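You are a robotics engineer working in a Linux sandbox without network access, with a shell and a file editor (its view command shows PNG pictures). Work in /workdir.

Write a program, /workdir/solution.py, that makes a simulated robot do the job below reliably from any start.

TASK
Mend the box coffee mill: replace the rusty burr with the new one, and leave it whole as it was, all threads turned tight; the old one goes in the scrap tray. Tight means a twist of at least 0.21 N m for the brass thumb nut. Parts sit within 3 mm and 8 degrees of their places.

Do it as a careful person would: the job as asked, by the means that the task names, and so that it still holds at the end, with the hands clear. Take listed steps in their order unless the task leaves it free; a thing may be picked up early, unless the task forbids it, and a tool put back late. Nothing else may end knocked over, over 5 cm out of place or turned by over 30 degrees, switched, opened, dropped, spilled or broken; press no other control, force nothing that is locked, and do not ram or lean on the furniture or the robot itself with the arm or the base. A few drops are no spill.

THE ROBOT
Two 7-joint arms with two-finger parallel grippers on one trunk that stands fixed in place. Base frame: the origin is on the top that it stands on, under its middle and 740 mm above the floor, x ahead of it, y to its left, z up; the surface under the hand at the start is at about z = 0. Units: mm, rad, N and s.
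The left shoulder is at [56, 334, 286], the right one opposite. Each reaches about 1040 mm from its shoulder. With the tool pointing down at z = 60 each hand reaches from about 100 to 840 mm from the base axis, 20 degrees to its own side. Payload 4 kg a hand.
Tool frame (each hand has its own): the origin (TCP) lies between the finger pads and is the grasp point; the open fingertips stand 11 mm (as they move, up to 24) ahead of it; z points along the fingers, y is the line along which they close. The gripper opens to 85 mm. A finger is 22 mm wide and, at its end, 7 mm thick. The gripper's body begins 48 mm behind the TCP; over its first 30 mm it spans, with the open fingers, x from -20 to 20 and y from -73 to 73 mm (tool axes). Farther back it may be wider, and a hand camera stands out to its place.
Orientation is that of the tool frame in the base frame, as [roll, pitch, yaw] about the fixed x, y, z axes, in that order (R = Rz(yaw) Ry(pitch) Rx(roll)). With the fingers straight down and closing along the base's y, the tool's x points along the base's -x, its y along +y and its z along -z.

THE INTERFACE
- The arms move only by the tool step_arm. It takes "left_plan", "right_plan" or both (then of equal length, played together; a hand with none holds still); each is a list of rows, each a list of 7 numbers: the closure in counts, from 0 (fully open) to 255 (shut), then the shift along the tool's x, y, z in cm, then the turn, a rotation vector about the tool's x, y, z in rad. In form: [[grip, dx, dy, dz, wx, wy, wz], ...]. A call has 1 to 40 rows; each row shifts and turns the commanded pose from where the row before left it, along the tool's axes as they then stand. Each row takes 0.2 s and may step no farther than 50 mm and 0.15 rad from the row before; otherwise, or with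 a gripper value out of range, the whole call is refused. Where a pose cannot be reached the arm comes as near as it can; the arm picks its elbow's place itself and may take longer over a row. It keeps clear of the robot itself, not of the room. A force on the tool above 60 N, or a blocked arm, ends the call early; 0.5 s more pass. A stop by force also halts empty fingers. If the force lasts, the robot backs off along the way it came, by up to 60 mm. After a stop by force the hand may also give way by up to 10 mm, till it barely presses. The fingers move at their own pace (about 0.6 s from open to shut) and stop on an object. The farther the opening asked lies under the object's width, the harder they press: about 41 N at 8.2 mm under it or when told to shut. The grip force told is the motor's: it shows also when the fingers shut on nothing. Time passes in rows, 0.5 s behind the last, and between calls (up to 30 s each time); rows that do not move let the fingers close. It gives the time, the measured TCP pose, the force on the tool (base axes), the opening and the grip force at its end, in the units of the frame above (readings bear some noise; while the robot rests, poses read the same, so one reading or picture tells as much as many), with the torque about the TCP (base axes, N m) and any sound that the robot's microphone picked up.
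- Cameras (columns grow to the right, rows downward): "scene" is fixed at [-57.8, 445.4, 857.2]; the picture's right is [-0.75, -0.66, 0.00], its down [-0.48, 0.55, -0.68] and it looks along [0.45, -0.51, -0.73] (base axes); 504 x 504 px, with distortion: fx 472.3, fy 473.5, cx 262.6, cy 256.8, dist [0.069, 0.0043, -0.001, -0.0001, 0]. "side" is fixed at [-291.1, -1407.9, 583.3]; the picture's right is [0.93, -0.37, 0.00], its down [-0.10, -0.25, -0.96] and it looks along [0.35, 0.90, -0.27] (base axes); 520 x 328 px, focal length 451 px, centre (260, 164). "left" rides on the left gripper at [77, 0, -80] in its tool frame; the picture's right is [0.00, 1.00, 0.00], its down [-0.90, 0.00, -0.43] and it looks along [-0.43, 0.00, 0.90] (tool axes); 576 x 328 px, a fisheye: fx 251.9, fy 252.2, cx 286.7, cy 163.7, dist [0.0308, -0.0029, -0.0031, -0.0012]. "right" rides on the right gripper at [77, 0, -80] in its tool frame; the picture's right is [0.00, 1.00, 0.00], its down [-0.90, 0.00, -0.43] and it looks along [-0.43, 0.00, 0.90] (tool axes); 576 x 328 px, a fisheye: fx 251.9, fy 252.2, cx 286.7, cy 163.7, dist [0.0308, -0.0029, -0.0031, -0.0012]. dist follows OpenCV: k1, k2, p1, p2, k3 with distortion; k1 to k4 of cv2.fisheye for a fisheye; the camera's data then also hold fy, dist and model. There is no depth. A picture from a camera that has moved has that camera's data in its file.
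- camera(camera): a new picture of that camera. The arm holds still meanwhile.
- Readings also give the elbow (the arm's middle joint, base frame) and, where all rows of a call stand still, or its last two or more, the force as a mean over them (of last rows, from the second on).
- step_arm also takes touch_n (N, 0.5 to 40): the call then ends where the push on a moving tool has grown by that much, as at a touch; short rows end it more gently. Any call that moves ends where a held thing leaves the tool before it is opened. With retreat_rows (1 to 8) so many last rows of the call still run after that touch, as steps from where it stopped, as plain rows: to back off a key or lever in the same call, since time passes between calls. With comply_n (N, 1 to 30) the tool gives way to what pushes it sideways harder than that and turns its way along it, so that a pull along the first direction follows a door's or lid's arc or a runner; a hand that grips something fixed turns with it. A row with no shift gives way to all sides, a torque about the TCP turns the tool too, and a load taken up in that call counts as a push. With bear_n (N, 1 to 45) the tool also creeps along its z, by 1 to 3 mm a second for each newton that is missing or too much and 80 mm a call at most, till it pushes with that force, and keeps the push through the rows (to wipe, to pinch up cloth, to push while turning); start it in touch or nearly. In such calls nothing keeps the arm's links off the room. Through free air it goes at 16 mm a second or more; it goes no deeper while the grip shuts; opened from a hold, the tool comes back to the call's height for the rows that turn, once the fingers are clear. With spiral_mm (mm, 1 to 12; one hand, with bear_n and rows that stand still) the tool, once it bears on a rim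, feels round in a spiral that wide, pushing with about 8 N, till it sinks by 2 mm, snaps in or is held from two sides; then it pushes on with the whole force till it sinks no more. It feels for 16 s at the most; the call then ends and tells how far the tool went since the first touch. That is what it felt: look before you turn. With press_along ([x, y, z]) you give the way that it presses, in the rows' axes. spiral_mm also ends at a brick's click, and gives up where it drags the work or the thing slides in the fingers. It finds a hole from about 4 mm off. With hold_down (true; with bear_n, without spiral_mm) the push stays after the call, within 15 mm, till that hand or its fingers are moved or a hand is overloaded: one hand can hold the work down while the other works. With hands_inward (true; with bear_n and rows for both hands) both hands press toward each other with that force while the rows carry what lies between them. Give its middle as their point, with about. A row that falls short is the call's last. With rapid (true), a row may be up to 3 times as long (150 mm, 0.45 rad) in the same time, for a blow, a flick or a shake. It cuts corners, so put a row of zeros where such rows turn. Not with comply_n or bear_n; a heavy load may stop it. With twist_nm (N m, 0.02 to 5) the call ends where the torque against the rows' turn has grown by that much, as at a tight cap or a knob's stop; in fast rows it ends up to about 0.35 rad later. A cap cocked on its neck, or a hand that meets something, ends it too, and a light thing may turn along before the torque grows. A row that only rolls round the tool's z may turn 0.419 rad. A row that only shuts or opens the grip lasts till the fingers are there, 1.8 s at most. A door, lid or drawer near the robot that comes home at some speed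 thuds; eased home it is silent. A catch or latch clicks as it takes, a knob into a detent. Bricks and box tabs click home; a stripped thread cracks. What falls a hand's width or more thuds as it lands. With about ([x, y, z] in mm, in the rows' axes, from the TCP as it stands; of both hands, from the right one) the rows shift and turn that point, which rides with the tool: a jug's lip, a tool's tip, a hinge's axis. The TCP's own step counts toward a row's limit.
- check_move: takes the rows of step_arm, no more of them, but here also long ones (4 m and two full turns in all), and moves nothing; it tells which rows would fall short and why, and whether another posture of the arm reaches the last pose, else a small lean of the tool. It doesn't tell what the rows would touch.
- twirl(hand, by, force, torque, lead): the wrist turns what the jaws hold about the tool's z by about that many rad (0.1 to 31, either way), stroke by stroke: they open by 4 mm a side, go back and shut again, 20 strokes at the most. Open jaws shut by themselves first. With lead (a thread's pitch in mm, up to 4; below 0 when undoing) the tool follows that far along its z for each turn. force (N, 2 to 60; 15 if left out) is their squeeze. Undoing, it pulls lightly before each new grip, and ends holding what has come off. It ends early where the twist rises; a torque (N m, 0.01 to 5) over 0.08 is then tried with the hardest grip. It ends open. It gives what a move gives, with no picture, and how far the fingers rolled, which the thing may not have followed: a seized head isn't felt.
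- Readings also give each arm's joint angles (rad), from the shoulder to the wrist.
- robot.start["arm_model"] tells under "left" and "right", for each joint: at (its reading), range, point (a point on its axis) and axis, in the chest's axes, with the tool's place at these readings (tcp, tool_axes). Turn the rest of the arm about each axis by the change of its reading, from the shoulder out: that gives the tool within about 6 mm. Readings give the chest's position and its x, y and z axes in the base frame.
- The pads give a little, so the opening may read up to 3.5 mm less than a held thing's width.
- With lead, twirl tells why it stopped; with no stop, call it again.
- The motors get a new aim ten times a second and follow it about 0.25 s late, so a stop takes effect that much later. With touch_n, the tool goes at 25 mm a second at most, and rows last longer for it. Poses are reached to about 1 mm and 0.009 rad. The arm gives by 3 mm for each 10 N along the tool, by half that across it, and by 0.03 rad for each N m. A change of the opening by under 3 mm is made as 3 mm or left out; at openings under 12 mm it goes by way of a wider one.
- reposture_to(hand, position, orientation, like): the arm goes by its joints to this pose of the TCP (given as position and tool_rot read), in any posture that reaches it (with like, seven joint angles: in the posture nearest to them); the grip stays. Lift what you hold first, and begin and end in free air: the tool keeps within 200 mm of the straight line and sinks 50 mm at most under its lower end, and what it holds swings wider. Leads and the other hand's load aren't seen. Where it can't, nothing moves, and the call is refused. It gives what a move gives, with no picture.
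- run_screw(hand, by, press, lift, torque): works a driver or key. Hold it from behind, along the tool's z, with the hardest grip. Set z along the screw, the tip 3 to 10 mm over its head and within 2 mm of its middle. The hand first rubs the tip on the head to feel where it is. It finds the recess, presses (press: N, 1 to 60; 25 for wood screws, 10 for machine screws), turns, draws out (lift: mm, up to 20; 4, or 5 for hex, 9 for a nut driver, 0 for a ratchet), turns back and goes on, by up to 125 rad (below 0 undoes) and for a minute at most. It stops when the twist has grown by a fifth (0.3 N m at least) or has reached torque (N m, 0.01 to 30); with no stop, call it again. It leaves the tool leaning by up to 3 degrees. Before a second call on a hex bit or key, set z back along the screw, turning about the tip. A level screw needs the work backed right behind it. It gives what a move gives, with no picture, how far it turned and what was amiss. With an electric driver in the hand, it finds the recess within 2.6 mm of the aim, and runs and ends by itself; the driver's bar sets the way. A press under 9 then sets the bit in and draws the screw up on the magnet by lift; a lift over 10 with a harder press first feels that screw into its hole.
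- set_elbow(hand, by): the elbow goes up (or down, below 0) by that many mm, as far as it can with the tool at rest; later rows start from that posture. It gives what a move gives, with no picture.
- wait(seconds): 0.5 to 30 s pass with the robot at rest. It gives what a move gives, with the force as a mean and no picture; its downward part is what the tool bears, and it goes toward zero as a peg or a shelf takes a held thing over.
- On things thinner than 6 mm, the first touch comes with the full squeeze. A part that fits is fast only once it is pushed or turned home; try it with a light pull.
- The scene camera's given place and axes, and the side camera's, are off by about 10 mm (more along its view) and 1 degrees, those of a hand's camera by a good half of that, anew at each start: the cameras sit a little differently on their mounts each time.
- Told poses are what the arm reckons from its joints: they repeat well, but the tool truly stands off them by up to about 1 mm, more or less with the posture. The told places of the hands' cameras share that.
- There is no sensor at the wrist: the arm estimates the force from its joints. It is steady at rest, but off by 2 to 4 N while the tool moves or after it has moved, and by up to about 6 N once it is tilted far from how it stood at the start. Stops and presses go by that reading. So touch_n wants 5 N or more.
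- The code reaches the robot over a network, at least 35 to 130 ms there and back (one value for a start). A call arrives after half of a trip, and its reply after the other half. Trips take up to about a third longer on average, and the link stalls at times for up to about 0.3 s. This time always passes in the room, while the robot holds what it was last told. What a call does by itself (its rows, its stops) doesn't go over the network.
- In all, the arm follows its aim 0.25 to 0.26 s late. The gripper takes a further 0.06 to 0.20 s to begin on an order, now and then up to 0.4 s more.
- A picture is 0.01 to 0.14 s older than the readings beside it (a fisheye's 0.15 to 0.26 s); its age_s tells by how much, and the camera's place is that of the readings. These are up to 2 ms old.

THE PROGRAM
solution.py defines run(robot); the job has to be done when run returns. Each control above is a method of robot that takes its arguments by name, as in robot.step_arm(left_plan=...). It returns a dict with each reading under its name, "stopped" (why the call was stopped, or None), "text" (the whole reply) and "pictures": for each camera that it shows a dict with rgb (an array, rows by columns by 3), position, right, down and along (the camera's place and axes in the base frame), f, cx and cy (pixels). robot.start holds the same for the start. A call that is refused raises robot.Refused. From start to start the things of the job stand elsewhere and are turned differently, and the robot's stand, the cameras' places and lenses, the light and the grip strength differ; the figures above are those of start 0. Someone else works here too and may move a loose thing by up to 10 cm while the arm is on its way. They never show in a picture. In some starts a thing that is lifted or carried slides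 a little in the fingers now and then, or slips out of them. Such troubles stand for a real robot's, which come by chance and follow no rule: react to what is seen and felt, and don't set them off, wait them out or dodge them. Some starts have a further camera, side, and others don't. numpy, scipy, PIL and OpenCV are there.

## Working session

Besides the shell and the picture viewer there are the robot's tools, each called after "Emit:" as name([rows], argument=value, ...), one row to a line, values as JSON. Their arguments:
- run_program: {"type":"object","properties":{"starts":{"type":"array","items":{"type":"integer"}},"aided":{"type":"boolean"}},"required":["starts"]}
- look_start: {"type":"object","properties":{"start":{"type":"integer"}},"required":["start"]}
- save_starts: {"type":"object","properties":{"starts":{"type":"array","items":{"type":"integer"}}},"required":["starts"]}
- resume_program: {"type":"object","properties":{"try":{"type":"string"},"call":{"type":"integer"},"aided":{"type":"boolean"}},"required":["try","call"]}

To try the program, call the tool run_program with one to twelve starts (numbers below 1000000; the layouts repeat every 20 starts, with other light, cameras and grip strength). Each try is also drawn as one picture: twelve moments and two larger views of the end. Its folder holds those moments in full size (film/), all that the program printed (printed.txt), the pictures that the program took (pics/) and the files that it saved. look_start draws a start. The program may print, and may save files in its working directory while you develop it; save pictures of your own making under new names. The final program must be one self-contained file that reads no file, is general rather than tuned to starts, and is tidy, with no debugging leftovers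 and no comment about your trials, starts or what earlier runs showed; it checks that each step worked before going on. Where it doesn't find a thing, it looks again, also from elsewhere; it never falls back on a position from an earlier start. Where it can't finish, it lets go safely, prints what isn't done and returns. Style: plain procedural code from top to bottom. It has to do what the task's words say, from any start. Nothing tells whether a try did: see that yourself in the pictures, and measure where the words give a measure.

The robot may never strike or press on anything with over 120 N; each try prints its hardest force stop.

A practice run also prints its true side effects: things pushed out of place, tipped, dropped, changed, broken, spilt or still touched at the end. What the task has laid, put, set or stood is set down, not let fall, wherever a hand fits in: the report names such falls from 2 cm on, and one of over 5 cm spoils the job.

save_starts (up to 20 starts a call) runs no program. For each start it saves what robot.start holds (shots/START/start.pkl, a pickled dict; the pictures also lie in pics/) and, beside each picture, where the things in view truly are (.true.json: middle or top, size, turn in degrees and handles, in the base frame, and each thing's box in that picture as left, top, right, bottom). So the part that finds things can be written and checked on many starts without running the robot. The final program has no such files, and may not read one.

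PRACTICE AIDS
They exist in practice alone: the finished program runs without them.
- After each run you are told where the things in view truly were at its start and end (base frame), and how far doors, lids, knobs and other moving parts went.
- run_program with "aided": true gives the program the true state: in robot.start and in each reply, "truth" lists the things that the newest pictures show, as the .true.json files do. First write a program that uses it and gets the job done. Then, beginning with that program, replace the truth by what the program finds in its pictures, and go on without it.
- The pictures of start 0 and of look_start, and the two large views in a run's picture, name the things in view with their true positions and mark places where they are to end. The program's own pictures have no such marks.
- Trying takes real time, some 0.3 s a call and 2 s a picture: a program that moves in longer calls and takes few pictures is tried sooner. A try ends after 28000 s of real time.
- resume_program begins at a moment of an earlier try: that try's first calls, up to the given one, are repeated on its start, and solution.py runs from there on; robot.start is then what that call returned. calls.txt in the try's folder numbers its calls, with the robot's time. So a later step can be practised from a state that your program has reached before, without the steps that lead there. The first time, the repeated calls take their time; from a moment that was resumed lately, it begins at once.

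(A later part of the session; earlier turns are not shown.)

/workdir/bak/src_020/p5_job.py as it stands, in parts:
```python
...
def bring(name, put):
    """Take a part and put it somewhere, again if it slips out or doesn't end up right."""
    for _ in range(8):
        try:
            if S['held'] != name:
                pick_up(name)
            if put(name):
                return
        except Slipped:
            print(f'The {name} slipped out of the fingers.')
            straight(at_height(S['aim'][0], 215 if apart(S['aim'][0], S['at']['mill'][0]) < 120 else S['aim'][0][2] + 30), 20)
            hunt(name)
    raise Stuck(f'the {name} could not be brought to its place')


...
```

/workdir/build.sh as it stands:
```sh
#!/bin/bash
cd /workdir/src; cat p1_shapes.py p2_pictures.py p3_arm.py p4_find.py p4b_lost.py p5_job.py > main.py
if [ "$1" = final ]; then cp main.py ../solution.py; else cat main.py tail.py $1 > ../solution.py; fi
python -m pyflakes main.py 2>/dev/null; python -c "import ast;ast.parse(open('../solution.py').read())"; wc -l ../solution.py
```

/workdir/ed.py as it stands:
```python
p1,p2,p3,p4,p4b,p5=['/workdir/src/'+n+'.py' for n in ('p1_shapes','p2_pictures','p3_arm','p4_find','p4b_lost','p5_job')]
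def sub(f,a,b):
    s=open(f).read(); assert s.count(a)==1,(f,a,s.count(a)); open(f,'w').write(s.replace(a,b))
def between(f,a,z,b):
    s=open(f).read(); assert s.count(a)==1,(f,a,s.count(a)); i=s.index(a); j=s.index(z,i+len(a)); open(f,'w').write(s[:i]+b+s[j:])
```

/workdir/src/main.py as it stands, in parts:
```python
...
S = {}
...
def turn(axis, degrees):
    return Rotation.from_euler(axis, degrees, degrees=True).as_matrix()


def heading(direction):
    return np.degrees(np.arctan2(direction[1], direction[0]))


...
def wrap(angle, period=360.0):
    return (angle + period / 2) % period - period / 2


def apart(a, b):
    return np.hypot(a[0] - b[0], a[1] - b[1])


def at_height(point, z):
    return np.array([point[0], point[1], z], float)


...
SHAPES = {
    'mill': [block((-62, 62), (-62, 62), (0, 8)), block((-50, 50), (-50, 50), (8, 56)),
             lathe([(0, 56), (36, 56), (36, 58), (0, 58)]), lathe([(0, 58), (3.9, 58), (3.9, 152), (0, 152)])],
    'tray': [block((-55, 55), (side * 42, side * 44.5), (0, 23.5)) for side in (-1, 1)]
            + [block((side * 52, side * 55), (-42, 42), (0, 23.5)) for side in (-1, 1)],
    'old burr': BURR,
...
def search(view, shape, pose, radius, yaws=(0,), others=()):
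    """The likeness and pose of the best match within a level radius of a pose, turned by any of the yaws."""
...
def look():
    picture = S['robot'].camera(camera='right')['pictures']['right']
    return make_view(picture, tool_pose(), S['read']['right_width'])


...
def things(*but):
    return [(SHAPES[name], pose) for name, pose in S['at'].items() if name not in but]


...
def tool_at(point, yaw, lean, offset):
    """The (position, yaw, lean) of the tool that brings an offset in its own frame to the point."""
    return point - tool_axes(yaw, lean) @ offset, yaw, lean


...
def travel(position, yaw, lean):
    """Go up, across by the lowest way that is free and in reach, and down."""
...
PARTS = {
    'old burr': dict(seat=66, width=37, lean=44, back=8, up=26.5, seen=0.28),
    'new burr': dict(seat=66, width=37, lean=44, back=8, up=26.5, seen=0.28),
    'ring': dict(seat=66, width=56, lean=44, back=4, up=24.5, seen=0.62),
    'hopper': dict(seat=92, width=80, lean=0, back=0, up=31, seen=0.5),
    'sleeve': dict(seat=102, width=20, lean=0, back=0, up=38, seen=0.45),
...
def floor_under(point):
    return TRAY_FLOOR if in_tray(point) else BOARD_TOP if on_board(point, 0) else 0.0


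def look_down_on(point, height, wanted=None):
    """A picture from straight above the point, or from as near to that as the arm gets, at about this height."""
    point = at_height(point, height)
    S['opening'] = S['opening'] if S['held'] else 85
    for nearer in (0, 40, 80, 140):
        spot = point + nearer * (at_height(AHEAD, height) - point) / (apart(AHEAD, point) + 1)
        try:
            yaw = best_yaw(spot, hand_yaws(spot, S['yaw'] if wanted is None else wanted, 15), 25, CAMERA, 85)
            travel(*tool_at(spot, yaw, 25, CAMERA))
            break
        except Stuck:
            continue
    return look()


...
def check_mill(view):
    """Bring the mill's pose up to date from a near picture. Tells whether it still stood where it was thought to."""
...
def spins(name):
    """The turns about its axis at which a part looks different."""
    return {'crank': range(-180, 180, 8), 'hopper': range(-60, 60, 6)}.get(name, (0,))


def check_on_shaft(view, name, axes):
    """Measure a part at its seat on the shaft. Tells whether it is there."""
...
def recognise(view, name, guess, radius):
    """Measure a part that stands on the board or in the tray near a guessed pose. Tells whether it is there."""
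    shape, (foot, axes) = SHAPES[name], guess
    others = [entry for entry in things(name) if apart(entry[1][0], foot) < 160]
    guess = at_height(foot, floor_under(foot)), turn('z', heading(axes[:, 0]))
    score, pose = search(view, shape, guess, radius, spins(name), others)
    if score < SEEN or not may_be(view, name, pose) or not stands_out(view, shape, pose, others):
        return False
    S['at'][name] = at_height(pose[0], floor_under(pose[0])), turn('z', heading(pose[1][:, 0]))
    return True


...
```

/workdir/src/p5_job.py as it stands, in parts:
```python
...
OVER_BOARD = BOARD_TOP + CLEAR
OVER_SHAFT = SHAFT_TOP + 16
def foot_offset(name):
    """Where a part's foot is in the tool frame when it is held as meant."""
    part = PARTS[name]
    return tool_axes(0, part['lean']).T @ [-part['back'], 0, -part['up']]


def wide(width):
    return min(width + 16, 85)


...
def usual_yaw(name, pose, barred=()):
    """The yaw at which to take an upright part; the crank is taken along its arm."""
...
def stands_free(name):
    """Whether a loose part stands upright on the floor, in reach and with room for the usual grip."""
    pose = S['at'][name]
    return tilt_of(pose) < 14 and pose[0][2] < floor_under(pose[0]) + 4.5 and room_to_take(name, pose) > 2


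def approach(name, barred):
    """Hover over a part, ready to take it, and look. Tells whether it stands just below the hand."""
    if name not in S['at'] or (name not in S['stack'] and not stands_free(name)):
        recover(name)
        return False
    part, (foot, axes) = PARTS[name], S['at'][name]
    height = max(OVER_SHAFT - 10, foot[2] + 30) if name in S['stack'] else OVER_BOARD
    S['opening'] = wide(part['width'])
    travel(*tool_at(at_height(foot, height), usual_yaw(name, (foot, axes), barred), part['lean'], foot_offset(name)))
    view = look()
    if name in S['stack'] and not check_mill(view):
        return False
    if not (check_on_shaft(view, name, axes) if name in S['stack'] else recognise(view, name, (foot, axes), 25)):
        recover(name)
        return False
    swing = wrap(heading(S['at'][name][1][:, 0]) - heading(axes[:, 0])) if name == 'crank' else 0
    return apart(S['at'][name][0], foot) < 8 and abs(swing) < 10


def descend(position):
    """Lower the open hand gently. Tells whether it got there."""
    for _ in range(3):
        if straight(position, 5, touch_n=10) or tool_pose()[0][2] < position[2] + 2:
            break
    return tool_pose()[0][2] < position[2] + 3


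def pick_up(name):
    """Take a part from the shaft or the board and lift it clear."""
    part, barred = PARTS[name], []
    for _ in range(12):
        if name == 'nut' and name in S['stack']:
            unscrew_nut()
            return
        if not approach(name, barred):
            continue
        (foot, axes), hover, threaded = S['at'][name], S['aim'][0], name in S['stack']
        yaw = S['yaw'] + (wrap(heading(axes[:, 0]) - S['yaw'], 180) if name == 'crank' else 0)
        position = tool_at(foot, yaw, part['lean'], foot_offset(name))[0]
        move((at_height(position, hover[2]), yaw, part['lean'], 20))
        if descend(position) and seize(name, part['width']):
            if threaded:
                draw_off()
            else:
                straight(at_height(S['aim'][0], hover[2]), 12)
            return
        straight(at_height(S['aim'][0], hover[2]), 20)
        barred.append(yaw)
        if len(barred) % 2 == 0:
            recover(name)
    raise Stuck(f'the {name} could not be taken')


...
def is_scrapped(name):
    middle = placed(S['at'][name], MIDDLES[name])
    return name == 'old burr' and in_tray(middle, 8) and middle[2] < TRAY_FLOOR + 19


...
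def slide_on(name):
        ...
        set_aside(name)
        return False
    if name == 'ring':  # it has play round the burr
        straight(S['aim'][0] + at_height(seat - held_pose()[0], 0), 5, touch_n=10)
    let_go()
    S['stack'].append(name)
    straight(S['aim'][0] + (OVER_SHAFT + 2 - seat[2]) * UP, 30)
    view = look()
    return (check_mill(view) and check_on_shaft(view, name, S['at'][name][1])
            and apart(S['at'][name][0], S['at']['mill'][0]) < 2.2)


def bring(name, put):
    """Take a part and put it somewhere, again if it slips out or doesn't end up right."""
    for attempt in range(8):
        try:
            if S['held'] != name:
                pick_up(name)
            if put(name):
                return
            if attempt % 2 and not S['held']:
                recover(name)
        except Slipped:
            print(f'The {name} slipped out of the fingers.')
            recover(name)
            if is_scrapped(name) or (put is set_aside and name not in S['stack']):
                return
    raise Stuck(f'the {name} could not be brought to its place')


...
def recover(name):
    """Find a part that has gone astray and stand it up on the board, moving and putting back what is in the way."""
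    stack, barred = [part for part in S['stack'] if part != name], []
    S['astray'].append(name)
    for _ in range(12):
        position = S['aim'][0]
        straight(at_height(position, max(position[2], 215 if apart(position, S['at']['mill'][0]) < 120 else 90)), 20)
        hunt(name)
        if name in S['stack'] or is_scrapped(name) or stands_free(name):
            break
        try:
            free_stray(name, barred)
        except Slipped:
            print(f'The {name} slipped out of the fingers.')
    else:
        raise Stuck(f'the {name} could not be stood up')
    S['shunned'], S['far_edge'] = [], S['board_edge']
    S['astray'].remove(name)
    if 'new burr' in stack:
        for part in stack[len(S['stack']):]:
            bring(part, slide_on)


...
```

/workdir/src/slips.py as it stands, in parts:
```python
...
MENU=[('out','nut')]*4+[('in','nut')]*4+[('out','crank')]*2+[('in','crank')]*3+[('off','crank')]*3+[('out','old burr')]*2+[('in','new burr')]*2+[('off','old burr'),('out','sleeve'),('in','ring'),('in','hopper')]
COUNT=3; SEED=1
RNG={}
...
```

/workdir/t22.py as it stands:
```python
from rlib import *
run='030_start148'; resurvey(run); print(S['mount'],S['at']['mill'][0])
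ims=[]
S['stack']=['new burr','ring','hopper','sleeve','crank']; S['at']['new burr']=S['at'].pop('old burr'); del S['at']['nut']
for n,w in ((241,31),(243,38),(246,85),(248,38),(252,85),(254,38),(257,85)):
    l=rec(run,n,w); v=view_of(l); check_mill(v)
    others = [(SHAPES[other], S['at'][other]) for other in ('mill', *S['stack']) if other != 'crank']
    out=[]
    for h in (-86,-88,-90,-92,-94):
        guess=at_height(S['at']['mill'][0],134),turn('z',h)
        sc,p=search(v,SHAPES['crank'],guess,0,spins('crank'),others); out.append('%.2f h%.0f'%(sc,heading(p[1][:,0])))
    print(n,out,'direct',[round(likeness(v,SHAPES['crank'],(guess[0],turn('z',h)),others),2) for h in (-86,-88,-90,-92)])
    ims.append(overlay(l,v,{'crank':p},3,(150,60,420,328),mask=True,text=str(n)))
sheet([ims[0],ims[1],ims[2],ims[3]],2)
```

```bash
cd /workdir && cat > e.py <<'EOF'
from ed import *
sub(p4,"'crank': range(-180, 180, 8)","'crank': range(-180, 180, 4)")
sub(p4,"'old burr': dict(seat=66, width=37, lean=44, back=8, up=26.5, seen=0.28)","'old burr': dict(seat=66, width=37, lean=44, back=8, up=26.5, seen=0.35)")
sub(p4,"'new burr': dict(seat=66, width=37, lean=44, back=8, up=26.5, seen=0.28)","'new burr': dict(seat=66, width=37, lean=44, back=8, up=26.5, seen=0.2)")
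sub(p4,'''def look_down_on(''','''def standing(pose):
    """The pose made upright and set on the floor under it."""
    return at_height(pose[0], floor_under(pose[0])), turn('z', heading(pose[1][:, 0]))


def look_down_on(''')
sub(p4,'''    shape, (foot, axes) = SHAPES[name], guess
    others = [entry for entry in things(name) if apart(entry[1][0], foot) < 160]
    guess = at_height(foot, floor_under(foot)), turn('z', heading(axes[:, 0]))
    score, pose = search(view, shape, guess, radius, spins(name), others)
''','''    shape, others = SHAPES[name], [entry for entry in things(name) if apart(entry[1][0], guess[0]) < 160]
    score, pose = search(view, shape, standing(guess), radius, spins(name), others)
''')
sub(p4,'''    S['at'][name] = at_height(pose[0], floor_under(pose[0])), turn('z', heading(pose[1][:, 0]))
''','''    S['at'][name] = standing(pose)
''')
between(p5,"def approach(name, barred):","def descend(",'''def hover(name, barred):
    """Bring the open hand over a part, ready to take it."""
    part, (foot, axes) = PARTS[name], S['at'][name]
    height = max(OVER_SHAFT - 10, foot[2] + 30) if name in S['stack'] else OVER_BOARD
    S['opening'] = wide(part['width'])
    travel(*tool_at(at_height(foot, height), usual_yaw(name, (foot, axes), barred), part['lean'], foot_offset(name)))


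def approach(name, barred):
    """Hover over a part and look, if need be from elsewhere too. Tells whether it stands just below the hand."""
    if name not in S['at'] or (name not in S['stack'] and not stands_free(name)):
        recover(name)
        return False
    foot, axes = S['at'][name]
    hover(name, barred)
    view = look()
    if name in S['stack'] and not check_mill(view):
        return False
    if not (check_on_shaft(view, name, axes) if name in S['stack'] else recognise(view, name, (foot, axes), 25)):
        recover(name)
        if apart(S['at'][name][0], foot) > 4:
            return False
        hover(name, barred)
    swing = wrap(heading(S['at'][name][1][:, 0]) - heading(axes[:, 0])) if name == 'crank' else 0
    return apart(S['at'][name][0], foot) < 8 and abs(swing) < 10


''')
sub(p5,"(foot, axes), hover, threaded = S['at'][name], S['aim'][0], name in S['stack']","(foot, axes), height, threaded = S['at'][name], S['aim'][0][2], name in S['stack']")
s=open(p5).read(); assert s.count('hover[2]')==3; open(p5,'w').write(s.replace('hover[2]','height'))
sub(p5,'''    return (check_mill(view) and check_on_shaft(view, name, S['at'][name][1])
            and apart(S['at'][name][0], S['at']['mill'][0]) < 2.2)
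''','''    if not (check_mill(view) and check_on_shaft(view, name, S['at'][name][1])):
        recover(name)
    return name in S['stack'] and apart(S['at'][name][0], S['at']['mill'][0]) < 2.2
''')
sub(p5,'''        if name in S['stack'] or is_scrapped(name) or stands_free(name):
            break
''','''        if name in S['stack'] or is_scrapped(name):
            break
        if stands_free(name):
            S['at'][name] = standing(S['at'][name])
            break
''')
sub(p5,'''            if put(name):
                return
            if attempt % 2 and not S['held']:
                recover(name)
''','''            if put(name):
                return
''')
sub(p5,"    for attempt in range(8):\n        try:\n            if S['held'] != name:","    for _ in range(8):\n        try:\n            if S['held'] != name:")
EOF
cp -r src bak/src_030; python e.py; ./build.sh; awk 'length>120' src/p*.py; OMP_NUM_THREADS=1 python t22.py; diff bak/src_030/p5_job.py src/p5_job.py
```

```text
1871 ../solution.py
[-4.22 -4.55  8.89  0.01  0.    0.  ] [315.07 129.69   8.  ]
241 ['0.58 h-89', '0.58 h-89', '0.58 h-89', '0.58 h-89', '0.58 h-89'] direct [np.float64(0.25), np.float64(0.48), np.float64(0.55), np.float64(0.37)]
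243 ['0.59 h-89', '0.59 h-89', '0.59 h-89', '0.59 h-89', '0.59 h-89'] direct [np.float64(0.23), np.float64(0.5), np.float64(0.55), np.float64(0.34)]
246 ['0.62 h-89', '0.62 h-89', '0.62 h-89', '0.62 h-89', '0.62 h-89'] direct [np.float64(0.27), np.float64(0.5), np.float64(0.61), np.float64(0.42)]
248 ['0.55 h-89', '0.55 h-89', '0.55 h-89', '0.55 h-89', '0.55 h-89'] direct [np.float64(0.23), np.float64(0.49), np.float64(0.53), np.float64(0.35)]
252 ['0.63 h-89', '0.63 h-89', '0.63 h-89', '0.63 h-89', '0.63 h-89'] direct [np.float64(0.28), np.float64(0.5), np.float64(0.62), np.float64(0.43)]
254 ['0.57 h-90', '0.57 h-90', '0.57 h-90', '0.57 h-90', '0.57 h-90'] direct [np.float64(0.24), np.float64(0.48), np.float64(0.56), np.float64(0.34)]
257 ['0.61 h-89', '0.61 h-89', '0.61 h-89', '0.61 h-89', '0.61 h-89'] direct [np.float64(0.29), np.float64(0.48), np.float64(0.61), np.float64(0.41)]
169,173c169,170
< def approach(name, barred):
<     """Hover over a part, ready to take it, and look. Tells whether it stands just below the hand."""
<     if name not in S['at'] or (name not in S['stack'] and not stands_free(name)):
<         recover(name)
<         return False
---
> def hover(name, barred):
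>     """Bring the open hand over a part, ready to take it."""
177a175,183
> 
> 
> def approach(name, barred):
>     """Hover over a part and look, if need be from elsewhere too. Tells whether it stands just below the hand."""
>     if name not in S['at'] or (name not in S['stack'] and not stands_free(name)):
>         recover(name)
>         return False
>     foot, axes = S['at'][name]
>     hover(name, barred)
183c189,191
<         return False
---
>         if apart(S['at'][name][0], foot) > 4:
>             return False
>         hover(name, barred)
205c213
<         (foot, axes), hover, threaded = S['at'][name], S['aim'][0], name in S['stack']
---
>         (foot, axes), height, threaded = S['at'][name], S['aim'][0][2], name in S['stack']
208c216
<         move((at_height(position, hover[2]), yaw, part['lean'], 20))
---
>         move((at_height(position, height), yaw, part['lean'], 20))
213c221
<                 straight(at_height(S['aim'][0], hover[2]), 12)
---
>                 straight(at_height(S['aim'][0], height), 12)
215c223
<         straight(at_height(S['aim'][0], hover[2]), 20)
---
>         straight(at_height(S['aim'][0], height), 20)
322,323c330,332
<     return (check_mill(view) and check_on_shaft(view, name, S['at'][name][1])
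<             and apart(S['at'][name][0], S['at']['mill'][0]) < 2.2)
---
>     if not (check_mill(view) and check_on_shaft(view, name, S['at'][name][1])):
>         recover(name)
>     return name in S['stack'] and apart(S['at'][name][0], S['at']['mill'][0]) < 2.2
328c337
<     for attempt in range(8):
---
>     for _ in range(8):
334,335d342
<             if attempt % 2 and not S['held']:
<                 recover(name)
492c499,502
<         if name in S['stack'] or is_scrapped(name) or stands_free(name):
---
>         if name in S['stack'] or is_scrapped(name):
>             break
>         if stands_free(name):
>             S['at'][name] = standing(S['at'][name])
```

```bash
cd /workdir && cat > e.py <<'EOF'
from ed import *
sub(p5,'''            if put(name):
                return
''','''            if put(name):
                return
            if attempt % 2 and not S['held']:
                recover(name)
''')
sub(p5,"    for _ in range(8):\n        try:\n            if S['held'] != name:","    for attempt in range(8):\n        try:\n            if S['held'] != name:")
EOF
python e.py; sed -i 's/^COUNT=3; SEED=1/COUNT=3; SEED=2/' src/slips.py; ./build.sh slips.py
```

```text
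1910 ../solution.py
```

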